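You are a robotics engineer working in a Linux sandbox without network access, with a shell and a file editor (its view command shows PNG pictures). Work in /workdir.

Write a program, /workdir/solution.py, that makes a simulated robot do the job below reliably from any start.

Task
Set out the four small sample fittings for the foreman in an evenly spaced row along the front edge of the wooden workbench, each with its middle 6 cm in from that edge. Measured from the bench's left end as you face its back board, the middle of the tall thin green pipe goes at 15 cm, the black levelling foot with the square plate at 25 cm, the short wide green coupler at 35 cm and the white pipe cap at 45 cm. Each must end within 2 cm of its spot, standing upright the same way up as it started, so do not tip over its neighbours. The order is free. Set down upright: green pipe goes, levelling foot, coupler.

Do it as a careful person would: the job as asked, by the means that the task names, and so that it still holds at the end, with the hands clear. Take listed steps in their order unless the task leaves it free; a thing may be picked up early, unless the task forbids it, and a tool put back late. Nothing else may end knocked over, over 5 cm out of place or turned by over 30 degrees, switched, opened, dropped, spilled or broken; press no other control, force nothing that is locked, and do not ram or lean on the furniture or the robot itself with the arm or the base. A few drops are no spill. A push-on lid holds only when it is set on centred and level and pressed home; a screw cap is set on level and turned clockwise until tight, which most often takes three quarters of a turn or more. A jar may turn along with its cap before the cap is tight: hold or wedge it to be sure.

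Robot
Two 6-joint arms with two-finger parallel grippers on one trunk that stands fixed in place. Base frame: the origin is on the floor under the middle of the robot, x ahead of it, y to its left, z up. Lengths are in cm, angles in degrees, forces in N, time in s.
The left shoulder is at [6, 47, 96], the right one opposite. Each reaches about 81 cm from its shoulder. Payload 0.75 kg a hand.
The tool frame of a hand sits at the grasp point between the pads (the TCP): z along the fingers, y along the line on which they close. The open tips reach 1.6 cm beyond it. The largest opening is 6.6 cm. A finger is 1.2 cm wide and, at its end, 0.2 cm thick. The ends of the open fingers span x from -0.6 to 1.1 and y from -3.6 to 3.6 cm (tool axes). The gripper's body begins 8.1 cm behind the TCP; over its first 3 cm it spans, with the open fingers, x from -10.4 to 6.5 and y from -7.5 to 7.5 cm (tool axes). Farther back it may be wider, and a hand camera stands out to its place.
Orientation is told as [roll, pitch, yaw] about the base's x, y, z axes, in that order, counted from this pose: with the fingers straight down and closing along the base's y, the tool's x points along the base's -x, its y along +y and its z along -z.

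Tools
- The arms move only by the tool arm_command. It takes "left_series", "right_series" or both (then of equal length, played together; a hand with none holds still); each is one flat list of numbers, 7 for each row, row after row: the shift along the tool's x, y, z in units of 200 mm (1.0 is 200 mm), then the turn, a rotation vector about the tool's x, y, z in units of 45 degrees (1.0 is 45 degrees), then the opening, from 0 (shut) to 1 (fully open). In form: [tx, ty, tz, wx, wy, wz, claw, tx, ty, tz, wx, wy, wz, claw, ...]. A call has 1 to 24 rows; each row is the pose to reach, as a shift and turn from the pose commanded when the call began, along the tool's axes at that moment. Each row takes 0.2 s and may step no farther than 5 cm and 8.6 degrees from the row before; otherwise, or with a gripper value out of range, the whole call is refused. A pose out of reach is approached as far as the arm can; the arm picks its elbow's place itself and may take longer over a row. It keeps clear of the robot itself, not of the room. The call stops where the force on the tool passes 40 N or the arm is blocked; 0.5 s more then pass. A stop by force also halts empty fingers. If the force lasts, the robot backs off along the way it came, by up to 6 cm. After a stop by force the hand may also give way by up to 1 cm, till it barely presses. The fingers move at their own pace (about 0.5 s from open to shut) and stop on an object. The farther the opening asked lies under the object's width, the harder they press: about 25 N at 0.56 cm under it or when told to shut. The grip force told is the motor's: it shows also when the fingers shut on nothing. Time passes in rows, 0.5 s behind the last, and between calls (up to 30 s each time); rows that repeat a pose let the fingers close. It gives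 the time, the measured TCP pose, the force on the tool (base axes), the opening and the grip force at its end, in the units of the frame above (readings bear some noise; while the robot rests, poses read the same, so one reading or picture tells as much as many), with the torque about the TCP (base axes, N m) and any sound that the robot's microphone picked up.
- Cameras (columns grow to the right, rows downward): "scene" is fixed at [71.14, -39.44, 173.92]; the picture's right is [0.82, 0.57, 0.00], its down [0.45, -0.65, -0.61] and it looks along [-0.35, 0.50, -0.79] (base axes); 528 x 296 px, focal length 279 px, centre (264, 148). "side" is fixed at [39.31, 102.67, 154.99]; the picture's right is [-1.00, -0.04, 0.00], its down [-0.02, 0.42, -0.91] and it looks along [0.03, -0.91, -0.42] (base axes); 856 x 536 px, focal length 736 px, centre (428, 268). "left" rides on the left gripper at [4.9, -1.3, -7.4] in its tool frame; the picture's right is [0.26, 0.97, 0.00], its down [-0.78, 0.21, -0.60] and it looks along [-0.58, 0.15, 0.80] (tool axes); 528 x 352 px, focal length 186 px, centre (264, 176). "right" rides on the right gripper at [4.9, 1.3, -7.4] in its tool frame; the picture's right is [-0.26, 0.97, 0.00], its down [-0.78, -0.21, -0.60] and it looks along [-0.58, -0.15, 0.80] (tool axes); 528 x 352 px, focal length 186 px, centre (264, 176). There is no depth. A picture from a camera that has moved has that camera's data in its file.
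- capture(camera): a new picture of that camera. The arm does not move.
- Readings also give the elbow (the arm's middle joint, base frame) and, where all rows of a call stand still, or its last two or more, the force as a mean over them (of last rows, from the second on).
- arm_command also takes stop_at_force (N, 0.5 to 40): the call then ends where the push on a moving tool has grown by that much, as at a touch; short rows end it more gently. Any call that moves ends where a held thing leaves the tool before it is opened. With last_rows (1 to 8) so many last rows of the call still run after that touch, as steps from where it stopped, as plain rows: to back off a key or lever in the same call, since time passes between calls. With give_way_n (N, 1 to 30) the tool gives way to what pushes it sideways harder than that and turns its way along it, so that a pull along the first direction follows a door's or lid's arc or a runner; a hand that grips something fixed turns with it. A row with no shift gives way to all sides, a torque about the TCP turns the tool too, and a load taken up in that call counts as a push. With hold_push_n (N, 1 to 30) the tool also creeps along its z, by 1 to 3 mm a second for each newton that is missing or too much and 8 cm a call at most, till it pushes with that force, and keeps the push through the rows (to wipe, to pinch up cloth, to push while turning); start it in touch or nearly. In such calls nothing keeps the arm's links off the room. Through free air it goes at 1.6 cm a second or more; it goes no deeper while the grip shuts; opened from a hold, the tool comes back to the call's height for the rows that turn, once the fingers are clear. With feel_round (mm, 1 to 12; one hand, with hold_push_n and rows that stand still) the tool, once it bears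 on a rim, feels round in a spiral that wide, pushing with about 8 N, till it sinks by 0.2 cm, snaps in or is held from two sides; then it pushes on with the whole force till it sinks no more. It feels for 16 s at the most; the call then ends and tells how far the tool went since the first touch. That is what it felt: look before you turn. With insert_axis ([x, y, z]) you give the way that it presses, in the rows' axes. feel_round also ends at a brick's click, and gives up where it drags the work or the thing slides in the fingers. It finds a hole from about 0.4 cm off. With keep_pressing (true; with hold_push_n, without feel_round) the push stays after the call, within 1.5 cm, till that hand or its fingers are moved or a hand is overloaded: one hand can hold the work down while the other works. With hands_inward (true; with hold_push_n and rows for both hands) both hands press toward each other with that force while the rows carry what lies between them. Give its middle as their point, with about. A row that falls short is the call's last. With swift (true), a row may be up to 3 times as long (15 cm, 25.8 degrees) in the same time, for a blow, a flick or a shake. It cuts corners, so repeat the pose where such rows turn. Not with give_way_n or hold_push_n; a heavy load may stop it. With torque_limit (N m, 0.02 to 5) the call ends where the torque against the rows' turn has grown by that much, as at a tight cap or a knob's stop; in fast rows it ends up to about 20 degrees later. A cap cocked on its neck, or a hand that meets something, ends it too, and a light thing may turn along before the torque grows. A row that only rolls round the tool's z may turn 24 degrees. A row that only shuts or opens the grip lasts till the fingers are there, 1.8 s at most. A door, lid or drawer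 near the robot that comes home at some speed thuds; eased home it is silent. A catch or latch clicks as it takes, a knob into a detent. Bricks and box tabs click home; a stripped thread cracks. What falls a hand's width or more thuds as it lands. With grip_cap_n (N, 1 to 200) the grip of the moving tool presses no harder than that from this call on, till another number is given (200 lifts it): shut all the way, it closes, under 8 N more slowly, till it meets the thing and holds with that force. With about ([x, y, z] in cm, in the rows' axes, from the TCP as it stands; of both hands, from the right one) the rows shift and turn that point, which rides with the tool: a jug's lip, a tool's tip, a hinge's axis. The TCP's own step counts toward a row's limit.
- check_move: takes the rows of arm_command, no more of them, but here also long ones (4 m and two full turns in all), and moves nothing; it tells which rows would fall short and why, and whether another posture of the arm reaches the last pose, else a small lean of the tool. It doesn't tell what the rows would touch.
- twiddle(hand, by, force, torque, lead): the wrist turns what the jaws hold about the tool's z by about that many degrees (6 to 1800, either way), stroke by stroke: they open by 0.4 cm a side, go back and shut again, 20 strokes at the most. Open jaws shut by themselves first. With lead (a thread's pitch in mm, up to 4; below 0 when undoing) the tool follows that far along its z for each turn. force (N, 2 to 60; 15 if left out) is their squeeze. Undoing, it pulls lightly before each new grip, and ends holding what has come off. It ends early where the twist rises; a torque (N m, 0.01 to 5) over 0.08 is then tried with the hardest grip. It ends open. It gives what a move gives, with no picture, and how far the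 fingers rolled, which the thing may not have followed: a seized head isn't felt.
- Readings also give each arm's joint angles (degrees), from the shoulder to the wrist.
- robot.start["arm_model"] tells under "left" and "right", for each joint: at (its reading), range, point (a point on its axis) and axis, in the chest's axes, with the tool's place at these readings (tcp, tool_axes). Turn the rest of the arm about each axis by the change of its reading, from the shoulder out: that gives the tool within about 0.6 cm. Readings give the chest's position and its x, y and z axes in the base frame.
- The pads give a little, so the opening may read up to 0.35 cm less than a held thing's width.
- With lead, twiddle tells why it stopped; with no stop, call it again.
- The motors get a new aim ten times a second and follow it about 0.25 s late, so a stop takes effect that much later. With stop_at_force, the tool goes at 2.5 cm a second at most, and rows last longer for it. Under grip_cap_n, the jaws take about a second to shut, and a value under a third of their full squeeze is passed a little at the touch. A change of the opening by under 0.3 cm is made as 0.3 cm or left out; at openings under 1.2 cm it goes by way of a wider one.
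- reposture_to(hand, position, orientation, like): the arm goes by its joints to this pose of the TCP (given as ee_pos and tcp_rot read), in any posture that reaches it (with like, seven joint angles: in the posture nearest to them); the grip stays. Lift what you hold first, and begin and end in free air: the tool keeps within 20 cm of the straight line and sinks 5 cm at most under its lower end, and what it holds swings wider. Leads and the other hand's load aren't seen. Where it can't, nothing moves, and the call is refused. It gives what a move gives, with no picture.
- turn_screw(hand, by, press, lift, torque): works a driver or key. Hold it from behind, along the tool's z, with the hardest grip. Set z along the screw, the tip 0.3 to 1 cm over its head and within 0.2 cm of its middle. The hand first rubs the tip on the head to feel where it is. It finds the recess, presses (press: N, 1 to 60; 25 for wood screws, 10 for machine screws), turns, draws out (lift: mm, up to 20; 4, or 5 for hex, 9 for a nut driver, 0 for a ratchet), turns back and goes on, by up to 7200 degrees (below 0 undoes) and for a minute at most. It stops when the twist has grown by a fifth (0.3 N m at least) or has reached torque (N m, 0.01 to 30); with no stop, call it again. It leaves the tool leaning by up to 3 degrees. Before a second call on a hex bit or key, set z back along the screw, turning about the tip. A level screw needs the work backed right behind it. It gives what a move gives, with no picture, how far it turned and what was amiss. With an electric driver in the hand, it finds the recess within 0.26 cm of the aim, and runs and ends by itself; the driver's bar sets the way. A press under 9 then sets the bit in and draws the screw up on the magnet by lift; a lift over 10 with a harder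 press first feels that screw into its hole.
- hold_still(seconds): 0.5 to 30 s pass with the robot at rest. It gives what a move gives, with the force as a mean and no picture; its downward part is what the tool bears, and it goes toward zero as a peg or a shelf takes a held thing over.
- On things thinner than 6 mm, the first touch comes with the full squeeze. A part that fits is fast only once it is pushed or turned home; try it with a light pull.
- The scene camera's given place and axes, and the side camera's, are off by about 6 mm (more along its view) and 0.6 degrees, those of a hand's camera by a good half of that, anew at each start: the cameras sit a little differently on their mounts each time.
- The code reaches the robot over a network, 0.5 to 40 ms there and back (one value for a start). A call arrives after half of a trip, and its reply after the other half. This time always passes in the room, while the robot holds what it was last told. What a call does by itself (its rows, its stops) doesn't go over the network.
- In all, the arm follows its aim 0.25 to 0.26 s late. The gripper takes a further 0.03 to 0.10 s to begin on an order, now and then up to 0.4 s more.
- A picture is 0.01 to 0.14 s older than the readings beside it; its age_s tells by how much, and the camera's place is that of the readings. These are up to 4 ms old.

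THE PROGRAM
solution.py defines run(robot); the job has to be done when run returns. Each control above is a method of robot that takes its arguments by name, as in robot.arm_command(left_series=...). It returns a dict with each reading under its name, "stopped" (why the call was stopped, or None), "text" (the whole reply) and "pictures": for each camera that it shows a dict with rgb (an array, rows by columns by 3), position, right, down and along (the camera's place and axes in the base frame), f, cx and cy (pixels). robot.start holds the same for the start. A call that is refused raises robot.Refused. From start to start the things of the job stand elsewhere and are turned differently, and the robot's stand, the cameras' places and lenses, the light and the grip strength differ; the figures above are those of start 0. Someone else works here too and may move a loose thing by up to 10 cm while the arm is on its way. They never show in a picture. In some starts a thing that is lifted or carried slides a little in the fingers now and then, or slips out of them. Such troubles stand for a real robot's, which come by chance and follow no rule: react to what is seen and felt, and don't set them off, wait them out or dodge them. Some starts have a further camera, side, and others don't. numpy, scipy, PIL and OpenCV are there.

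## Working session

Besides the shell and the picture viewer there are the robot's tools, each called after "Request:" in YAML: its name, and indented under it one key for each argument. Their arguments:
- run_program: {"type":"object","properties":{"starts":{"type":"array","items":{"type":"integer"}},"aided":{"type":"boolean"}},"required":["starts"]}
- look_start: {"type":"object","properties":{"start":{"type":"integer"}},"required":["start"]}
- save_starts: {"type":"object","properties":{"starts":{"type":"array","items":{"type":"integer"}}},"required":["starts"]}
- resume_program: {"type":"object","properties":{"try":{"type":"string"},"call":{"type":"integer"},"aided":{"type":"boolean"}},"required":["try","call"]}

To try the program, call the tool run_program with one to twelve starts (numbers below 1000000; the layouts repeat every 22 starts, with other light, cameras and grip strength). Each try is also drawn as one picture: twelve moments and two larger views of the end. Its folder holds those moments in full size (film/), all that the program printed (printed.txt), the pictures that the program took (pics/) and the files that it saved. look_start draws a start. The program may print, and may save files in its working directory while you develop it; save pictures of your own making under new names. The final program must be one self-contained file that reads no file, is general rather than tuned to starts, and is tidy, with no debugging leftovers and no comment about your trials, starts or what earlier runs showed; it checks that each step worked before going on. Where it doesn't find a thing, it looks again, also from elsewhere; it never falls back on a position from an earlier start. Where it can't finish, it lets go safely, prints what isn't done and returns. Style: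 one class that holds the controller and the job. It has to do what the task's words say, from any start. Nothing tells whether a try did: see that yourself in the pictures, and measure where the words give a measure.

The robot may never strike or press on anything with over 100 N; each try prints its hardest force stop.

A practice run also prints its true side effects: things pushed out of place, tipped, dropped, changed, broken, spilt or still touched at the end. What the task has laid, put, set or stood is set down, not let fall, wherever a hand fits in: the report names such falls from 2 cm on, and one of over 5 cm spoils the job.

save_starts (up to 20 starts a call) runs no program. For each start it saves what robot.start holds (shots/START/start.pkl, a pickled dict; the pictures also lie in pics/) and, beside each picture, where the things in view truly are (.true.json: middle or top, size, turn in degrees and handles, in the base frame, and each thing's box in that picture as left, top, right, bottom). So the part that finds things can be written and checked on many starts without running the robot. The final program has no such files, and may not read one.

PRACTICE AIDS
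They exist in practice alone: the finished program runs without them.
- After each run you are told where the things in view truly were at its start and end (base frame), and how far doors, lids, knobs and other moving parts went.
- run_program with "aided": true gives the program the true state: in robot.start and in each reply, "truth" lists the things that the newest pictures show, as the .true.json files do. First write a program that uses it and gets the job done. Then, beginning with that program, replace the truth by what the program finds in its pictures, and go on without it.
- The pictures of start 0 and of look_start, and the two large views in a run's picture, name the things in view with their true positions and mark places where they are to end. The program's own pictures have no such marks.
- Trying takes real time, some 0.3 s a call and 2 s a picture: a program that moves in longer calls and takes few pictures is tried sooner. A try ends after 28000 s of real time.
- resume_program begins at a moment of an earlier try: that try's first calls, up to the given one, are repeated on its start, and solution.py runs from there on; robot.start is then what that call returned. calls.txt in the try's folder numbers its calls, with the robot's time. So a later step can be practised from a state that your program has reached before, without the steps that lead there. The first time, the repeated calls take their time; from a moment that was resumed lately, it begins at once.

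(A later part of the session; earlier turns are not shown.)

View /workdir/v/m1.png

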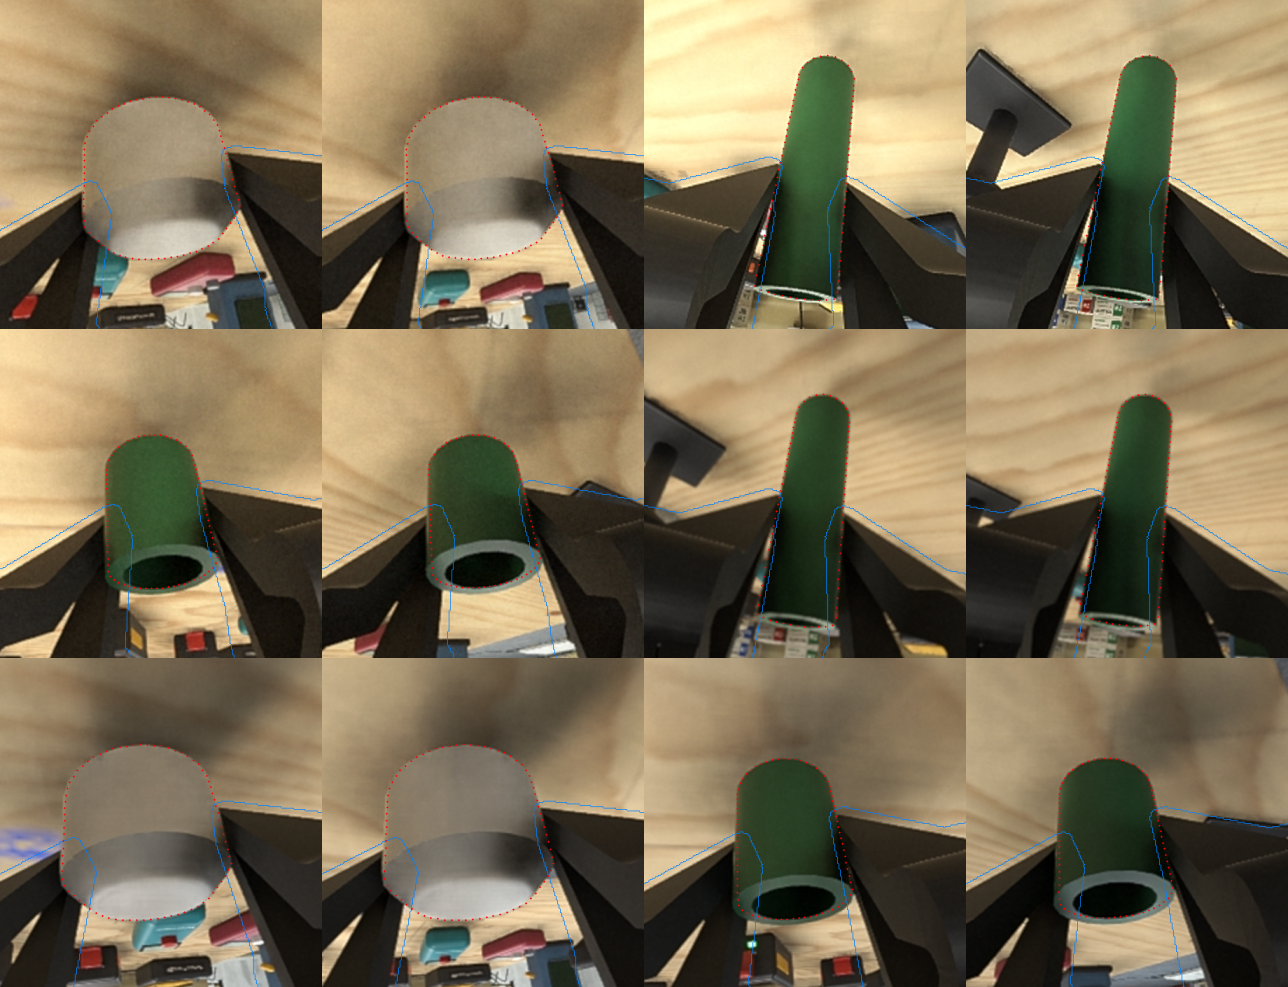

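```bash
cd /workdir && ls && cat build.sh && wc -l src/*.py && cat src/a_vision.py
```

```text
__pycache__
build.sh
colst.py
dev.py
err.py
fing.py
fing2.py
gview.py
jl.py
jl2.py
lag.py
lay.py
mont.py
moved.py
moved2.py
ortho.py
pics
runs
scan.py
shots
solution.py
src
start0
survey.py
thold.py
tplan.py
tv.py
tv2.py
tv3.py
tv4.py
tv5.py
v
#!/bin/bash
cd /workdir
cat src/a_vision.py src/b_arm.py src/c_ctrl.py src/d_see.py src/e_job.py > solution.py
if [ "$1" != final ]; then cat src/x_debug.py >> solution.py; fi
if [ "$1" = noside ]; then echo "NO_SIDE = True" >> solution.py; fi
python3 -m py_compile solution.py
  420 src/a_vision.py
  200 src/b_arm.py
  116 src/c_ctrl.py
  119 src/d_see.py
  182 src/e_job.py
   56 src/x_debug.py
   29 src/x_exp2.py
 1122 total
"""Sets four sample fittings out in a row along the front edge of a workbench.

Lengths are in cm and angles in degrees. The fixed cameras map the bench and the
fittings; the hand's camera places the tool in that map before it takes or sets
anything. All are fitted the same way: model outlines are drawn onto colour edges.
"""
from copy import copy
from types import SimpleNamespace

import cv2
import numpy as np
from scipy.ndimage import gaussian_filter, maximum_filter
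from scipy.spatial.transform import Rotation

UP = np.array([0.0, 0.0, 1.0])
FINGERS_DOWN = np.diag([-1.0, 1.0, -1.0])
BENCH_HEIGHT = 90.0
FULL_OPENING = 6.6
ROW_INSET = 6.0
CARRY_HEIGHT = 2.2
ENTRY_HEIGHT = 15.0
TRAVEL_HEIGHT = 21.0
LEAST_ROOM = 0.7
AMPLE_ROOM = 2.5
GOOD_ENOUGH = 0.9
TOLERANCE = 2.0

# Round by round, for the left and the right hand: a place along the front edge, and headings to look in.
LOOKOUTS = [((3, (-65, -25)), (54, (15, 55))),
            ((14, (-5, -50, -90)), (36, (0, 45, 90))),
            ((-6, (-80, -40)), (62, (40, 0, -25)))]


# ---------------------------------------------------------------- geometry

def pose(t, R=np.eye(3)):
    return SimpleNamespace(t=np.array(t, float), R=np.array(R, float))


def place(frame, points):
    return np.asarray(points) @ frame.R.T + frame.t


def compose(a, b):
    return pose(place(a, b.t), a.R @ b.R)


def inverse(a):
    return pose(-a.R.T @ a.t, a.R.T)


def turn(vector):
    return Rotation.from_rotvec(vector, degrees=True).as_matrix()


def turn_vector(R):
    return Rotation.from_matrix(R).as_rotvec(degrees=True)


def heading(v):
    return np.degrees(np.arctan2(v[1], v[0]))


def ramp(value, zero, one):
    return np.clip((value - zero) / (one - zero), 0, 1)


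def grid(xs, ys):
    return np.stack(np.meshgrid(xs, ys, indexing="ij"), -1).reshape(-1, 2)


def lathe(*rings, sides=24):
    """Corners of a convex turned solid, from its (radius, height) rings."""
    a = np.arange(sides) * 2 * np.pi / sides
    return np.vstack([np.c_[r * np.cos(a), r * np.sin(a), np.full(sides, z)] for r, z in rings])


def box(xs, ys, zs):
    return np.array([[x, y, z] for x in xs for y in ys for z in zs], float)


# ---------------------------------------------------------------- models

# along: place in the row; grip, waist: height and radius where the fingers take it;
# outline: (radius, height) rings to look for; drums: (radius, top) to keep clear of.
FITTINGS = {
    "green pipe": SimpleNamespace(
        along=15.0, colour="green", radius=1.2, grip=6.3, waist=1.2, height=9.0,
        outline=[(1.2, 0.0), (1.2, 3.0), (1.2, 6.0), (1.2, 9.0)], drums=[(1.2, 9.0)],
        parts=[lathe((1.2, 0.0), (1.2, 8.9))]),
    "levelling foot": SimpleNamespace(
        along=25.0, colour="black", radius=4.2, grip=6.7, waist=2.8, height=7.5,
        outline=[(3.0, 0.3), (0.8, 3.5), (2.8, 7.5)], drums=[(4.2, 0.5), (2.8, 7.5)],
        parts=[box((-2.93, 2.93), (-2.93, 2.93), (0, 0.47)), lathe((0.78, 0.47), (0.78, 6.6), sides=12),
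               lathe((2.78, 6.6), (2.78, 7.43))]),
    "green coupler": SimpleNamespace(
        along=35.0, colour="green", radius=1.75, grip=2.7, waist=1.75, height=4.2,
        outline=[(1.75, 0.0), (1.75, 2.1), (1.75, 4.2)], drums=[(1.75, 4.2)],
        parts=[lathe((1.74, 0.0), (1.74, 4.2))]),
    "pipe cap": SimpleNamespace(
        along=45.0, colour="white", radius=2.6, grip=2.4, waist=2.6, height=3.6,
        outline=[(2.6, 0.0), (2.6, 1.5), (2.6, 2.9)], drums=[(2.6, 3.6)],
        parts=[lathe((2.58, 0.0), (2.58, 2.9), (1.9, 3.6))]),
}

# Standard deviations (x, y, z, turns about x, y, z) by which a fit may move a thing.
FIXED_CAMERA = (0.6, 0.6, 0.6, 0.5, 0.5, 0.5)
HAND_CAMERA = (0.7, 0.7, 0.7, 3.0, 3.0, 3.0)
HAND_CAMERA_AFTER_FIX = (0.3, 0.3, 0.3, 1.2, 1.2, 1.2)
CAMERA_MOUNT = (0.6, 0.6, 0.6, 0.35, 0.35, 0.35)
STANDING = (0.2, 0.2, 1e-3, 1e-3, 1e-3, 5.0)
SIGHTED = (0.5, 0.5, 1e-3, 1e-3, 1e-3, 10.0)
FREE_ON_BENCH = (5.0, 5.0, 1e-3, 1e-3, 1e-3, 20.0)
IN_FINGERS = (0.5, 0.5, 1.0, 8.0, 8.0, 3.0)


def body(name, t, R=np.eye(3)):
    """A fitting with the middle of its base at t."""
    return SimpleNamespace(**vars(pose(t, R)), **vars(FITTINGS[name]), name=name)


# ---------------------------------------------------------------- pictures

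def project(view, points):
    """Pixels and depths of points."""
    c = (points - view.t) @ view.R
    return view.centre + view.f * c[..., :2] / np.maximum(c[..., 2:], 0.3), c[..., 2]


def sample(image, pixels, outside=np.nan):
    shape = pixels.shape[:-1]
    flat = np.clip(pixels.reshape(-1, 2), -1e4, 1e4).astype(np.float32)
    padded = np.resize(flat, (-(-len(flat) // 1024) or 1, 1024, 2))
    values = cv2.remap(image, padded, None, cv2.INTER_LINEAR, borderValue=(outside,) * 4)
    return values.reshape(-1, *image.shape[2:])[:len(flat)].reshape(shape + image.shape[2:])


def make_view(picture, camera):
    """A picture with its colours told relative to the wood's, so that light and cast drop out."""
    rgb = cv2.GaussianBlur(picture["rgb"].astype(np.float32), (0, 0), 0.6) + 4
    view = SimpleNamespace(t=camera.t, R=camera.R, given=camera, f=picture["f"], rough=False,
                           centre=np.array([picture["cx"], picture["cy"]]) - 0.5,
                           cover=np.full(rgb.shape[:2], 1e3, np.float32))
    spots = grid(np.arange(30, 75, 1.0), np.arange(-55, 30, 1.0))
    seen = sample(rgb, project(view, np.c_[spots, np.full(len(spots), BENCH_HEIGHT)])[0])
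    seen = seen[(seen[:, 0] > 90) & (seen[:, 1] > 1.04 * seen[:, 2]) & (seen[:, 0] > 0.97 * seen[:, 1])
                & (seen[:, 2] > 0.4 * seen[:, 0])]
    if len(seen) < 30:
        seen = np.array([[215.0, 186.0, 143.0]])
    wood = np.median(seen[seen[:, 0] >= np.percentile(seen[:, 0], 35)], axis=0)
    view.rgb = (rgb / wood).astype(np.float32)
    r, g, b = np.moveaxis(view.rgb, -1, 0)
    pale = np.clip(259 / wood[2], 1.15, 1.4) - 1
    woody = (ramp(g / r, 1.25, 1.12) * ramp(g / r, 0.72, 0.82) * ramp(b / r, 1.35, 1.15))
    view.colours = {
        "green": ramp(g / r, 1.2, 1.6) * ramp(g / b, 0.76, 0.9),
        "black": ramp(r, 0.65, 0.38) * ramp(g / r, 1.6, 1.35) * ramp(g / r, 0.6, 0.8),
        "white": (ramp(b / r, 1 + 0.15 * pale, 1 + 0.6 * pale) * ramp(g, 0.35, 0.58)
                  * ramp(g / r, 1.5, 1.3) * ramp(g / r, 0.85, 0.95) * ramp(b / g, 1.65, 1.45)),
        "wood": woody * ramp(r, 0.35, 1.0),
        "shaded wood": woody * ramp(r, 0.3, 0.5),
    }
    view.colours = {name: image.astype(np.float32) for name, image in view.colours.items()}
    return view


def draw_cover(view, cover, solid, margin):
    """Enters a convex solid in a depth picture of what hides the bench."""
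    pixels, depth = project(view, solid)
    if depth.max() > 0.5:
        hull = cv2.convexHull(np.clip(pixels, -1e4, 1e4).round().astype(np.int32))
        mask = np.zeros(cover.shape, np.uint8)
        cv2.fillConvexPoly(mask, hull, 1)
        cv2.polylines(mask, [hull], True, 1, 2 * int(np.ceil(margin)) + 1)
        np.minimum(cover, max(depth.mean(), 0), out=cover, where=mask > 0)


def hidden(view, cover, points):
    pixels, depth = project(view, points)
    return (depth < 1) | (sample(cover, pixels, 0) < depth)


def cover_with(view, things):
    cover = view.cover.copy()
    for thing in things:
        for part in thing.parts:
            draw_cover(view, cover, place(thing, part), 1)
    return cover


def grazing(view, outside):
    """From just outside an edge, the bench's side is too thin to part its top from the wood below."""
    return 0.0 < outside / (view.t[2] - BENCH_HEIGHT) < 0.14


def outline(view, thing):
    """Points of a thing's silhouette, in its own axes, and their outward normals in the picture."""
    if thing.colour == "wood":
        steps = np.arange(0.5, 75, 0.75)[:, None]
        lens = place(inverse(thing), view.t)
        points = np.vstack([steps[:0 if grazing(view, -lens[0]) else None] * [0, -1, 0],
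                            steps[:0 if grazing(view, lens[1]) else 70] * [1, 0, 0]])
        along = np.where(points[:, :1] == 0, [0, -0.1, 0], [-0.1, 0, 0])
        d = project(view, place(thing, points + along))[0] - project(view, place(thing, points))[0]
        return points, np.c_[-d[:, 1], d[:, 0]] / np.linalg.norm(d, axis=1, keepdims=True).clip(1e-6)
    pixels = [np.clip(project(view, place(thing, part))[0], -1e4, 1e4).astype(np.float32)
              for part in thing.parts]
    hulls = [cv2.convexHull(p, returnPoints=False)[:, 0] for p in pixels]
    points, normals = [], []
    for part, uv, hull in zip(thing.parts, pixels, hulls):
        ring = np.r_[hull, hull[0]]
        sides = np.diff(uv[ring], axis=0)
        run = np.r_[0, np.cumsum(np.linalg.norm(sides, axis=1))]
        at = np.linspace(0, run[-1], int(np.clip(run[-1] / 2, 16, 80)), endpoint=False)
        side = np.searchsorted(run, at, side="right").clip(1, len(sides)) - 1
        own = np.c_[tuple(np.interp(at, run, c) for c in part[ring].T)]
        out = np.c_[sides[side, 1], -sides[side, 0]] / np.diff(run)[side, None].clip(1e-6)
        free = np.ones(len(own), bool)
        for other, other_hull in zip(pixels, hulls):
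            if other is not uv:
                probes = project(view, place(thing, own))[0] + 1.5 * out
                free &= [cv2.pointPolygonTest(other[other_hull], tuple(p), False) < 0 for p in probes]
        points.append(own[free])
        normals.append(out[free])
    return np.vstack(points), np.vstack(normals)


def find_edges(view, cover, thing, reach):
    """Looks up to reach pixels across the thing's outline for the edge of its colour."""
    points, normals = outline(view, thing)
    total = len(points)
    shown = ~hidden(view, cover, place(thing, points))
    points, normals = points[shown], normals[shown]
    offsets = np.arange(-reach - 2, reach + 2.1, 0.5)
    start = project(view, place(thing, points))[0]
    line = start[:, None] + offsets[:, None] * normals[:, None]
    rgb, colour = sample(view.rgb, line), sample(view.colours[thing.colour], line)
    contrast = np.nan_to_num(np.linalg.norm(rgb[:, 6:-2] - rgb[:, 2:-6], axis=2))
    fall = np.nan_to_num(colour[:, :-8] - colour[:, 8:])
    offsets = offsets[4:-4]
    best = np.argmax(contrast * fall.clip(0, 0.6) * np.exp(-0.5 * (offsets / reach) ** 2), axis=1)
    rows = np.arange(len(points))
    found = (fall[rows, best] > 0.22) & (contrast[rows, best] > 0.06)
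    near = np.abs(offsets - offsets[best, None]) <= 1.5
    weight = (contrast - 0.6 * contrast[rows, best, None]).clip(0) * near + 1e-9
    shift = (weight * offsets).sum(1) / weight.sum(1)
    return SimpleNamespace(view=view, thing=thing, points=points[found], normals=normals[found],
                           pixels=(start + shift[:, None] * normals)[found],
                           shown=len(points) / max(total, 1), count=len(points),
                           hits=int(np.sum(found & (np.abs(shift) < 1.5))))


def fit(views, things, slack, reaches, others=()):
    """Moves cameras and things till the outlines lie on the edges, and returns the last edges.

    slack holds (camera or thing, deviations) for each that may move; reaches are
    the widths of the search in pixels, round by round; others only stand in the way.
    """
    index = {id(item): slice(6 * i, 6 * i + 6) for i, (item, _) in enumerate(slack)}
    priors = [getattr(item, "given", pose(item.t, item.R)) for item, _ in slack]
    stiffness = 1 / np.concatenate([sigma for _, sigma in slack]) ** 2
    covers = [[cover_with(view, [o for o in (*things, *others) if o is not thing and o.colour != "wood"])
               for thing in things] for view in views]
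    for view, row in zip(views, covers):
        if view.rough:
            swivel(view, things, row)
            view.rough = False
    for reach in (*reaches, None):
        edges = [find_edges(view, cover, thing, reach or 3)
                 for view, row in zip(views, covers) for thing, cover in zip(things, row)]
        if reach is None:
            return edges
        for _ in range(3):
            drift = np.concatenate([np.r_[item.t - prior.t, turn_vector(item.R @ prior.R.T)]
                                    for (item, _), prior in zip(slack, priors)])
            normal, pull = np.diag(stiffness), -stiffness * drift
            for e in edges:
                world = place(e.thing, e.points)
                pixels, depth = project(e.view, world)
                miss = np.sum((pixels - e.pixels) * e.normals, axis=1)
                lean = np.sum((pixels - e.view.centre) * e.normals, axis=1)
                slope = np.c_[e.normals * e.view.f, -lean] / depth[:, None] @ e.view.R.T
                J = np.zeros((len(world), len(stiffness)))
                for item, sign in ((e.thing, 1), (e.view, -1)):
                    if id(item) in index:
                        J[:, index[id(item)]] = sign * np.c_[slope, np.radians(np.cross(world - item.t, slope))]
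                weight = min(1.0, 25 / max(len(world), 1)) / (1 + (miss / (0.25 * reach)) ** 2)
                normal += J.T @ (weight[:, None] * J)
                pull -= J.T @ (weight * miss)
            step = np.linalg.solve(normal, pull)
            for item, _ in slack:
                change = step[index[id(item)]]
                item.t, item.R = item.t + change[:3], turn(change[3:]) @ item.R


def support(edges, thing):
    """The share of a thing's visible outline that lies on edges, and how much of it is visible."""
    own = [e for e in edges if e.thing is thing]
    return sum(e.hits for e in own) / max(sum(e.count for e in own), 1), sum(e.shown for e in own)


def template(view, name, bases):
    """For a fitting stood at each base: points that look inside its outline, and just outside."""
    shape = FITTINGS[name]
    away = (bases - view.t) * [1, 1, 0]
    away /= np.linalg.norm(away, axis=1, keepdims=True).clip(1e-6)
    axes = np.stack([away, np.cross(UP, away), np.broadcast_to(UP, away.shape)], 1)
    high, top = shape.outline[-1]
    inner = [(k * r * np.cos(a), k * r * np.sin(a), z) for r, z in shape.outline
             for k, a in ((0.65, 1.57), (0.65, -1.57), (0.75, 3.14), (0.7, 2.3), (0.7, -2.3))]
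    outer = [((r + 0.8) * np.cos(a), (r + 0.8) * np.sin(a), z)
             for r, z, middle in ((shape.radius, 0, np.pi), (high + 0.3, top, 0))
             for a in middle + np.linspace(-1.57, 1.57, 7)]
    outer += [(0, side * (shape.radius + 0.8), z) for _, z in shape.outline[1:-1] for side in (-1, 1)]
    return [bases[:, None] + np.array(points) @ axes for points in (inner, outer)]


def colour_at(view, cover, colour, points):
    """For each row of points: the mean of a colour over those that are seen, and their share."""
    shown = ~hidden(view, cover, points)
    values = sample(view.colours[colour], project(view, points)[0], 0)
    return (values * shown).sum(1) / shown.sum(1).clip(1), shown.mean(1)


def match(view, cover, colour, inner, outer):
    """How much more of the colour lies inside each template than round it, and the share seen."""
    inside, outside = (colour_at(view, cover, colour, points) for points in (inner, outer))
    return inside[0] - outside[0], np.minimum(inside[1], outside[1])


def swivel(view, things, covers):
    """Turns a hand's view about its lens till the fittings, the near ones first, fall on their colours."""
    steps = grid(*[np.arange(-8, 8.1, 0.8)] * 2)
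    turns = turn(steps @ view.R[:, :2].T)
    total = -2e-5 * np.sum(steps ** 2, axis=1)
    for thing, cover in zip(things, covers):
        if thing.colour != "wood":
            points = [(p - view.t) @ turns + view.t for p in template(view, thing.name, thing.t[None])]
            score, share = match(view, cover, thing.colour, *points)
            total += score * share / np.linalg.norm(thing.t - view.t)
    view.R = turns[np.argmax(total)] @ view.R


def likeness(views, name, bases, others):
    """View by view, how well a fitting on wood matches at each base, and how much of it is seen."""
    for view in views:
        cover = cover_with(view, others)
        inner, outer = template(view, name, bases)
        score, share = match(view, cover, FITTINGS[name].colour, inner, outer)
        ground = colour_at(view, cover, "shaded wood", outer[:, :7])[0]
        yield score * ramp(ground, 0.15, 0.6) * share, share


def candidates(views, name, others, bench):
    """Places where a fitting may stand, each with a score; the views may be a little off."""
    xs, ys = np.arange(22, 85, 0.5), np.arange(-70, 50, 0.5)
    bases = np.c_[grid(xs, ys), np.full(len(xs) * len(ys), BENCH_HEIGHT)]
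    total, weight = np.zeros(len(bases)), np.full(len(bases), 0.3)
    for score, share in likeness(views, name, bases, others):
        score = score.reshape(len(xs), len(ys))
        total += (0.7 * maximum_filter(score, 5) + 0.3 * gaussian_filter(score, 2)).ravel()
        weight += share
    total /= weight
    if bench is not None and bench.seen:
        inside = place(inverse(bench), bases)
        total[(inside[:, 0] < 0) | (inside[:, 1] > 0)] = 0
    for _ in range(3):
        base = bases[np.argmax(total)]
        if total.max() < 0.17:
            return
        total[np.linalg.norm(bases - base, axis=1) < 3] = 0
        for yaw in (0, 30, 60) if name == "levelling foot" else (0,):
            thing, trials = body(name, base, turn(yaw * UP)), [copy(view) for view in views]
            slack = [(thing, FREE_ON_BENCH)] + [(view, FIXED_CAMERA) for view in trials]
            share, seen = support(fit(trials, [thing], slack, (10, 6, 4, 3), others), thing)
            score = np.sum(list(likeness(trials, name, thing.t[None], others)), axis=(0, 2))
            if seen > 0.3 and share > 0.5 and score[0] > 0.3 * score[1]:
                yield share * score[0] / (score[1] + 0.3), thing


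def find_bench_edge(view, things, outward):
    """The first long edge of the wood beyond the fittings: a point on it and its slant, or None."""
    places = np.array([thing.t for thing in things])
    along = np.cross(UP, outward)
    pivot = np.mean(places @ along)
    lengths = pivot + np.arange(-30, 30, 0.5)
    depths = np.arange(0, 45, 0.3) + (places @ outward).max()
    cover = cover_with(view, things)
    best = None
    for slant in np.arange(-10, 10.1, 1.0):
        bent = depths[:, None] + np.tan(np.radians(slant)) * (pivot - lengths)
        points = bent[..., None] * outward + lengths[:, None] * along + BENCH_HEIGHT * UP
        wood = sample(view.colours["wood"], project(view, points)[0])
        wood[hidden(view, cover, points)] = np.nan
        drop = wood[:-3] - wood[3:]
        on_wood = np.isfinite(drop) & (wood[:-3] > 0.5)
        hits = np.sum(on_wood & (drop > 0.17), axis=1)
        share = hits / on_wood.sum(1).clip(1) * (hits >= 20)
        if share.max() > 0.7:
            i = np.argmax(share > 0.7)
            i += np.argmax(hits[i:i + 4])
            middle = points[i, on_wood[i]].mean(0) + 0.45 * outward
            depth, strength = middle @ outward, np.sum(drop[i, on_wood[i]].clip(0, 0.5))
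            if best is None or depth < best[0] - 3 or (depth < best[0] + 3 and strength > best[1]):
                best = depth, strength, middle, slant
    if best is None or grazing(view, view.t @ outward - best[0]):
        return None
    return best[2:]


def find_bench(views, things):
    """The bench's top, from its front left corner; an edge that isn't seen is guessed, to look there."""
    things = things or [body("pipe cap", [50, 0, BENCH_HEIGHT])]
    front, left = ([edge for edge in (find_bench_edge(view, things, np.array(outward)) for view in views) if edge]
                   for outward in ([-1.0, 0, 0], [0, 1.0, 0]))
    R = turn(np.median([slant for _, slant in front + left] or [0]) * UP)
    places = np.array([thing.t for thing in things]) @ R
    x = np.median([point @ R[:, 0] for point, _ in front] or [places[:, 0].min() - 15])
    y = np.median([point @ R[:, 1] for point, _ in left] or [places[:, 1].max() + 10])
    return SimpleNamespace(t=R @ [x, y, BENCH_HEIGHT], R=R, colour="wood", seen=bool(front and left))
```

```bash
cd /workdir && cat src/b_arm.py src/c_ctrl.py
```

```text
# ---------------------------------------------------------------- the robot's shape

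JOINTS = [0, 1, 3, 4, 5, 6]
# Degrees by which each joint trails its aim: a constant part, and a part for each cm of reach.
JOINT_FRICTION = np.array([[0.1, 0.25, 0.37, 0.08, 0.22, 0.06], [0, 0.016, 0, 0, 0, 0]])
JOINT_SAG = np.array([[0.0, 0.97, -0.15, 0.0, -0.19, 0.0], [0, -0.035, 0, 0, 0, 0]])
WRIST_LENGTH = 20.0


def finger_solids(opening):
    gap = opening / 2 + 0.18
    finger = np.vstack([box((-0.58, 0.7), (gap, gap + 0.24), (1.6,)),
                        box((-1.75, 2.2), (gap, gap + 2.7), (-5.0,))])
    return [finger, finger * [1, -1, 1]]


def knuckle_solids(opening):
    span = opening / 2 + 0.1, opening / 2 + 3.4
    front = np.vstack([box((-1.8, 2.0), (span[0], span[1] - 0.3), (-3.2,)), box((-2.2, 2.5), span, (-4.5,))])
    back = box((-2.2, 2.5), span, (-4.5, -8.1))
    return [front, back, front * [1, -1, 1], back * [1, -1, 1]]


def hand_solids(opening):
    """Fingers, their knuckles, the rail, the camera, the block in front and the wrist, in tool axes."""
    return finger_solids(opening) + knuckle_solids(opening) + [
        box((-2.8, 2.8), (-7.5, 7.5), (-8.1, -11.0)),
        box((2.8, 6.5), (-2.8, 2.8), (-6.4, -9.5)),
        box((-10.6, -2.8), (-2.6, 2.6), (-8.1, -13.5)),
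        box((-3.5, 3.5), (-3.5, 3.5), (-11.0, -23.0))]


def tool_pose(point, yaw, tilt):
    """The fingers lean by tilt from straight down toward the heading yaw, and close level."""
    return pose(point, turn(yaw * UP) @ turn([0, -tilt, 0]) @ FINGERS_DOWN)


def backed(tool, distance):
    return pose(tool.t - distance * tool.R[:, 2], tool.R)


def raised(tool, height):
    return pose(tool.t + height * UP, tool.R)


def forward(arm, angles):
    """The tool's pose at these joint angles, with a point on each joint's axis and that axis."""
    frame, points, axes = arm.chest, [], []
    for point, axis, R in zip(arm.points, arm.axes, turn(arm.axes * (angles - arm.zero)[:, None])):
        points.append(place(frame, point))
        axes.append(frame.R @ axis)
        frame = compose(frame, pose(point - R @ point, R))
    return compose(frame, arm.tcp), np.array(points), np.array(axes)


def solve(arm, target, angles):
    """The joint angles, near the given ones, that put the tool at the target."""
    for _ in range(30):
        tool, points, axes = forward(arm, angles)
        miss = np.r_[target.t - tool.t, 0.3 * turn_vector(target.R @ tool.R.T)]
        if np.abs(miss).max() < 0.005:
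            break
        J = np.c_[np.radians(np.cross(axes, tool.t - points)), 0.3 * axes].T
        step = np.linalg.solve(J.T @ J + 1e-4 * np.eye(6), J.T @ miss)
        angles = np.clip(angles + step * min(1, 15 / np.abs(step).max()), *arm.limits)
    return angles


def lead(arm, angles, tool):
    """The aim that brings the joints to these angles: past them by their sag and their friction."""
    reach = np.array([1, np.hypot(*(tool.t - arm.shoulder)[:2])])
    return forward(arm, angles + arm.bias + reach @ JOINT_SAG + arm.way * (reach @ JOINT_FRICTION))[0]


def arm_solids(arm, angles, tool):
    points = forward(arm, angles)[1]
    joints = [points[1] - 8 * UP, points[1], points[2], points[4]]
    knots = np.vstack([np.linspace(a, b, 4, endpoint=False) for a, b in zip(joints, joints[1:])] + [joints[-1]])
    cube = box(*[(-4.5, 4.5)] * 3) @ turn(heading(points[4] - points[1]) * UP).T
    return ([np.vstack([a + cube, b + cube]) for a, b in zip(knots, knots[1:])]
            + [place(tool, solid) for solid in hand_solids(arm.opening)])


def sweep(arm, start, end, step):
    """Poses from start to end, round the shoulder, at most step apart and easing in and out."""
    a, b = start.t - arm.shoulder, end.t - arm.shoulder
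    swing = heading(b) - heading(a)
    polar = np.array([[np.hypot(*v[:2]), heading(v), v[2]] for v in (a, b)])
    spin = turn_vector(turn(-swing * UP) @ end.R @ start.R.T)
    length = max(np.linalg.norm(b - a), 0.45 * np.linalg.norm(spin), 0.5 * abs(swing))
    count = int(np.ceil(1.3 * length / step + 1e-6))
    poses = []
    for k in np.arange(1, count + 1) / count:
        k -= 0.3 * np.sin(2 * np.pi * k) / (2 * np.pi)
        radius, angle, height = polar[0] + k * (polar[1] - polar[0])
        poses.append(pose(arm.shoulder + turn(angle * UP) @ [radius, 0, height],
                          turn(k * swing * UP) @ turn(k * spin) @ start.R))
    return poses


# ---------------------------------------------------------------- planning

def fill(solid):
    """Points through a solid given by eight corners."""
    corners = solid.reshape(2, 2, 2, 3)
    for axis in range(3):
        low, high = np.moveaxis(corners, axis, 0)
        corners = np.linspace(low, high, int(np.linalg.norm(high - low, axis=-1).max() / 1.6) + 2, axis=axis)
    return corners.reshape(-1, 3)


HAND_POINTS = np.vstack([fill(solid) for solid in hand_solids(FULL_OPENING)[:-2]])


def clearance(points, things):
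    """The least distance from the points to the fittings, up to AMPLE_ROOM."""
    least = AMPLE_ROOM
    for thing in things:
        near = place(inverse(thing), points)
        spread = np.hypot(near[:, 0], near[:, 1])
        for radius, top in thing.drums:
            gaps = np.array([spread - radius, near[:, 2] - top, -near[:, 2]])
            least = min(least, (np.hypot(*gaps.clip(0)[:2]) + gaps.max(0).clip(None, 0)).min())
    return least


def reaches(arm, tool):
    """Whether the arm gets there with some bend left in its elbow and in its wrist."""
    wrist = backed(tool, WRIST_LENGTH).t - arm.shoulder
    span = np.linalg.norm(wrist)
    if not 0.3 * arm.length < span < 0.975 * arm.length:
        return False
    slope = np.degrees(np.arcsin(wrist[2] / span) - np.arccos(span / arm.length))
    forearm = turn(heading(wrist) * UP) @ turn([0, -slope, 0])
    return tool.R[:, 2] @ forearm[:, 2] < -0.2


def entry(tool):
    """The pose back along the fingers at which the hand is above all fittings."""
    return backed(tool, max(BENCH_HEIGHT + ENTRY_HEIGHT - tool.t[2], 0) / -tool.R[2, 2])


def best_stance(arm, thing, base, tilt, others):
    """The tool's pose on a fitting stood at base that has most room on its way in; None if out of reach."""
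    stances = []
    for twist in (0, -10, 10, -20, 20, -35, 35, -50, 50):
        tool = tool_pose(base + thing.grip * UP, heading(base - arm.shoulder) + twist, tilt)
        if all(reaches(arm, p) for p in (tool, raised(tool, CARRY_HEIGHT + 1), entry(tool))):
            room = clearance(np.vstack([place(backed(tool, d), HAND_POINTS) for d in (0, 2, 4, 7)]), others)
            stances.append(SimpleNamespace(tool=tool, room=room, cost=(AMPLE_ROOM - room) ** 2 + abs(twist) / 40))
            if room == AMPLE_ROOM:
                break
    return min(stances, key=lambda stance: stance.cost, default=None)


def best_route(arm, thing, start, end, bench, others):
    """The lowest, shortest way to carry a fitting that keeps it and the hand clear; None if there is none."""
    own = np.vstack([lathe(*[(radius, z) for z in np.linspace(0, top, 5)]) for radius, top in thing.drums])
    load = np.vstack([HAND_POINTS, place(inverse(start), own + thing.t)])
    ends = place(inverse(bench), [start.t, end.t])
    spots = grid(np.arange(4, ends[:, 0].max() + 3, 3.0), np.arange(ends[:, 1].min() - 6, ends[:, 1].max() + 7, 3.0))
    halfway = turn(turn_vector(end.R @ start.R.T) / 2) @ start.R
    ways = [[start, end]] + [[start, pose(place(bench, [*spot, thing.grip]), halfway), end] for spot in spots]
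    lengths = [sum(np.linalg.norm(b.t - a.t) for a, b in zip(way, way[1:])) for way in ways]
    options = [(0.05 * (length - lengths[0]) + 0.8 * (lift - CARRY_HEIGHT), lift, way)
               for length, way in zip(lengths, ways) for lift in (CARRY_HEIGHT, 6.5, 11.0)]
    best = None
    for effort, lift, way in sorted(options, key=lambda option: option[0]):
        if best is not None and effort >= best.cost:
            break
        stops = [start] + [raised(tool, lift) for tool in way] + [end]
        if all(reaches(arm, tool) for tool in stops):
            path = [tool for a, b in zip(stops, stops[1:]) for tool in sweep(arm, a, b, 3.0)]
            points = np.vstack([place(tool, load) for tool in path])
            room = clearance(points[points[:, 2] < BENCH_HEIGHT + 12], others)
            cost = effort + (AMPLE_ROOM - room) ** 2
            if best is None or cost < best.cost:
                best = SimpleNamespace(stops=stops[1:-1], room=room, cost=cost)
    return best


def plan_move(arms, thing, base, bench, others):
    """The best arm, grasp and route to stand a fitting at base; None if there is no room or reach."""
    if any(np.linalg.norm(other.t - base) < other.radius + thing.radius + LEAST_ROOM for other in others):
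        return None
    options = []
    for arm in arms:
        for tilt in range(25, 56 if thing.grip > 5 else 46, 5):
            take, leave = (best_stance(arm, thing, spot, tilt, others) for spot in (thing.t, base))
            if take and leave and min(take.room, leave.room) >= LEAST_ROOM:
                options.append(SimpleNamespace(arm=arm, thing=thing, base=base, take=take.tool, leave=leave.tool,
                                               cost=take.cost + leave.cost + abs(tilt - 30) / 15))
    for plan in sorted(options, key=lambda option: option.cost)[:3]:
        route = best_route(plan.arm, thing, plan.take, plan.leave, bench, others)
        if route and route.room >= LEAST_ROOM:
            plan.stops, plan.cost = route.stops, plan.cost + route.cost
            return plan
    return None


class FittingRow:
    """The controller of both arms, and the job."""

    def __init__(self, robot):
        self.robot = robot
        self.reading = robot.start
        self.arms = [self.make_arm(side) for side in ("left", "right")]
        self.cameras = {name: self.camera_pose(picture) for name, picture in robot.start["pictures"].items()
                        if name not in ("left", "right")}
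        self.bench = None
        self.things = {}
        self.tries = dict.fromkeys(FITTINGS, 0)

    # ------------------------------------------------------------ moving

    @staticmethod
    def camera_pose(picture):
        axes = np.array([picture["right"], picture["down"], picture["along"]]).T
        return pose(picture["position"], Rotation.from_matrix(axes).as_matrix())

    def make_arm(self, side):
        model = self.reading["arm_model"][side]
        axes = np.array(model["axis"])[JOINTS]
        arm = SimpleNamespace(
            side=side, chest=pose(self.reading["chest position"], np.transpose(self.reading["chest axes"])),
            points=np.array(model["point"])[JOINTS], axes=axes / np.linalg.norm(axes, axis=1, keepdims=True),
            zero=np.array(model["at"])[JOINTS], limits=np.array(model["range"])[JOINTS].T,
            tcp=pose(model["tcp"], Rotation.from_matrix(np.transpose(model["tool_axes"])).as_matrix()),
            bias=np.zeros(6), way=np.zeros(6), opening=FULL_OPENING,
            shift=np.zeros(3), twist=np.eye(3), load=None)
        arm.shoulder = place(arm.chest, arm.points[1])
        arm.length = np.linalg.norm(arm.points[[2, 4]] - arm.points[[1, 2]], axis=1).sum()
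        arm.aim = self.read_tool(arm)
        arm.mount = compose(inverse(arm.aim), self.camera_pose(self.reading["pictures"][side]))
        return arm

    def read_tool(self, arm):
        R = Rotation.from_euler("xyz", self.reading[arm.side + "_tcp_rot"], degrees=True).as_matrix()
        return pose(self.reading[arm.side + "_ee_pos"], R @ FINGERS_DOWN)

    def tool(self, arm):
        """Where the tool is in the map: its reading, corrected by its camera's last fix."""
        reading = self.read_tool(arm)
        return pose(reading.t + arm.shift, reading.R @ arm.twist)

    def angles(self, arm):
        return solve(arm, self.read_tool(arm), np.array(self.reading[arm.side + "_joint angles"])[JOINTS])

    def send(self, arm, aims, openings):
        """Plays poses as rows, split where a step is too long; False if the call was stopped."""
        rows, last = [], arm.aim
        for aim, opening in zip(aims, openings):
            spin = turn_vector(aim.R @ last.R.T)
            count = int(max(np.linalg.norm(aim.t - last.t) / 4.8, np.linalg.norm(spin) / 8.3)) + 1
            rows += [(pose(last.t + k * (aim.t - last.t), turn(k * spin) @ last.R), opening)
                     for k in np.arange(1, count + 1) / count]
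            last = aim
        for first in range(0, len(rows), 24):
            series = []
            for aim, opening in rows[first:first + 24]:
                step = compose(inverse(arm.aim), aim)
                series += [*step.t / 20, *turn_vector(step.R) / 45, opening / FULL_OPENING]
            self.reading = self.robot.arm_command(**{arm.side + "_series": [float(v) for v in series]})
            arm.aim, arm.opening = aim, opening
            if self.reading["stopped"]:
                arm.way = np.zeros(6)
                arm.aim = lead(arm, self.angles(arm), self.tool(arm))
                return False
        return True

    def move(self, arm, *targets, step=3.5, within=None, free=True):
        """Moves through poses of the map; with within, corrects the end till it is that near.

        What the joints still lack where the arm comes to rest in free air is added to later aims.
        """
        for _ in range(4):
            start, aims = self.tool(arm), []
            angles = mark = self.angles(arm)
            for target in targets:
                for point in sweep(arm, start, target, step):
                    angles = solve(arm, pose(point.t - arm.shift, point.R @ arm.twist.T), angles)
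                    running = np.abs(angles - mark) > 0.06
                    arm.way = np.where(running, np.sign(angles - mark), arm.way)
                    mark = np.where(running, angles, mark)
                    aims.append(lead(arm, angles, point))
                start = target
            if not self.send(arm, aims, [arm.opening] * len(aims)):
                return False
            if free:
                arm.bias = np.clip(arm.bias + np.clip(0.7 * (angles - self.angles(arm)), -0.7, 0.7), -3, 3)
            targets = targets[-1:]
            if within is None or np.linalg.norm(self.tool(arm).t - start.t) <= within:
                break
        return True

    def set_fingers(self, arm, *openings):
        return self.send(arm, [arm.aim] * len(openings), np.clip(openings, 0, FULL_OPENING))

    @staticmethod
    def drawn_in(arm, bearing):
        """The pose close to the shoulder in which the arm swings round."""
        point = arm.shoulder * [1, 1, 0] + turn(bearing * UP) @ [26, 0, BENCH_HEIGHT + TRAVEL_HEIGHT]
        return tool_pose(point, bearing, 5)

    def reach_out(self, arm, target):
        return self.move(arm, self.drawn_in(arm, heading(target.t - arm.shoulder)), target)

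    def withdraw(self, arm):
        """Backs the hand out along its fingers and parks it out of the cameras' way."""
        tool = self.tool(arm)
        if tool.t[2] < BENCH_HEIGHT + ENTRY_HEIGHT - 1:
            self.move(arm, entry(tool), step=1.5)
        self.move(arm, self.drawn_in(arm, heading(tool.t - arm.shoulder)),
                  self.drawn_in(arm, 60 * np.sign(arm.shoulder[1])))
```

```bash
cd /workdir && cat src/d_see.py
```

```text
    # ------------------------------------------------------------ seeing

    def calibrate_mount(self, arm):
        """Finds where the hand's camera truly sits, from the open fingers in its picture."""
        picture = self.robot.start["pictures"][arm.side]
        view = make_view(picture, self.camera_pose(picture))
        view.t, view.R, view.given = arm.mount.t, arm.mount.R, arm.mount
        rows, columns = view.cover.shape
        view.cover[3 * rows // 4:] = view.cover[:, :columns // 8] = view.cover[:, -columns // 8:] = 0
        fingers = SimpleNamespace(**vars(pose([0, 0, 0])), colour="black", parts=finger_solids(FULL_OPENING))
        if support(fit([view], [fingers], [(view, CAMERA_MOUNT)], (25, 14, 7, 3)), fingers)[0] > 0.45:
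            arm.mount = pose(view.t, view.R)

    def fixed_views(self):
        solids = [solid for arm in self.arms for solid in arm_solids(arm, self.angles(arm), self.tool(arm))]
        views = []
        for name, camera in self.cameras.items():
            view = make_view(self.robot.capture(camera=name)["pictures"][name], camera)
            for solid in solids:
                draw_cover(view, view.cover, solid, view.f / 100)
            views.append(view)
        return views

    def hand_view(self, arm, rough=False):
        tool, width = self.tool(arm), self.reading[arm.side + "_grip_width"]
        view = make_view(self.robot.capture(camera=arm.side)["pictures"][arm.side], compose(tool, arm.mount))
        for solid in finger_solids(width) + knuckle_solids(width):
            draw_cover(view, view.cover, place(tool, solid), 4)
        view.cover[view.cover < 100] = 0
        view.rough, view.arm, view.reading = rough, arm, self.read_tool(arm)
        return view

    @staticmethod
    def adopt_fix(view):
        """Corrects an arm's readings by a fitted view of its hand, if that is believable."""
        tool = compose(view, inverse(view.arm.mount))
        shift, twist = tool.t - view.reading.t, view.reading.R.T @ tool.R
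        believable = np.linalg.norm(shift) < 2.8 and np.linalg.norm(turn_vector(twist)) < 11
        if believable:
            view.arm.shift, view.arm.twist = shift, twist
        return believable

    def search(self, views):
        """Looks for the fittings that the map lacks, and enters the likeliest first."""
        others = list(self.things.values())
        found = [candidate for name in FITTINGS if name not in self.things
                 for candidate in candidates(views, name, others, self.bench)]
        for _, thing in sorted(found, key=lambda candidate: -candidate[0]):
            if thing.name not in self.things and all(
                    np.linalg.norm(thing.t - other.t) > thing.waist + other.waist - 0.5
                    for other in self.things.values()):
                self.things[thing.name] = thing

    def drop_unseen(self, edges):
        """Takes those fittings off the map whose places are in view and don't show them."""
        supports = {name: support(edges, thing) for name, thing in self.things.items()}
        gone = [name for name, (share, seen) in supports.items() if seen > 0.5 and share < 0.4]
        for name in gone:
            del self.things[name]
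        return bool(gone)

    def all_in_place(self, views):
        """Follows the fittings in fixed views; False if one is no longer where the map had it."""
        things = list(self.things.values())
        return not self.drop_unseen(fit(views, things, [(thing, STANDING) for thing in things], (4, 3)))

    def look_round(self, arm, along, headings):
        """Views from the hand, with its camera just inside the front edge."""
        views = []
        for yaw in headings:
            point = place(self.bench, [5, -along, TRAVEL_HEIGHT]) + turn(yaw * UP) @ [6, 0, 0]
            lookout = tool_pose(point, yaw, 12)
            while not reaches(arm, lookout) and np.linalg.norm(lookout.t - arm.shoulder) > 35:
                lookout.t -= turn(heading(point - arm.shoulder) * UP)[:, 0]
            if self.move(arm, lookout) if views else self.reach_out(arm, lookout):
                views.append(self.hand_view(arm, rough=True))
        self.withdraw(arm)
        return views

    def adjust(self, fixed, hands, bench=()):
        """Fits all cameras, the fittings and, if given, the bench to one another."""
        things = [*self.things.values(), *bench]
        for view in hands:
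            fit([view], things, [(view, HAND_CAMERA)], (16, 9, 5))
        slack = ([(view, FIXED_CAMERA) for view in fixed] + [(view, HAND_CAMERA) for view in hands]
                 + [(thing, FREE_ON_BENCH) for thing in things])
        return fit(fixed + hands, things, slack, (12, 8, 5, 3, 3))

    def survey(self):
        """Maps the bench and the fittings anew; looks from further places while something is missing."""
        fixed, hands = self.fixed_views(), []
        self.things = {}
        self.search(fixed)
        for lookouts in LOOKOUTS:
            if self.bench is None or not self.bench.seen:
                self.bench = find_bench(fixed + hands, list(self.things.values()))
            for arm, (along, headings) in zip(self.arms, lookouts):
                hands += self.look_round(arm, along, headings)
            for _ in range(2):
                self.drop_unseen(self.adjust(fixed, hands))
                if len(self.things) == len(FITTINGS):
                    break
                self.search(fixed + hands)
            self.bench = find_bench(fixed + hands, list(self.things.values()))
            if self.bench.seen and len(self.things) == len(FITTINGS):
                break
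        self.adjust(fixed, hands, [self.bench])
        self.cameras = {name: pose(view.t, view.R) for name, view in zip(self.cameras, fixed)}
        for view in hands:
            self.adopt_fix(view)

    def sight(self, arm, thing, first=False):
        """Places the tool by its camera, and the fitting before it; False if that isn't there."""
        view = self.hand_view(arm, rough=first)
        slack = [(view, HAND_CAMERA if first else HAND_CAMERA_AFTER_FIX), (thing, SIGHTED)]
        edges = fit([view], [*self.things.values(), self.bench], slack, (16, 9, 5, 3, 3))
        share, seen = support(edges, thing)
        return share > 0.45 and seen > 0.25 and self.adopt_fix(view)
```

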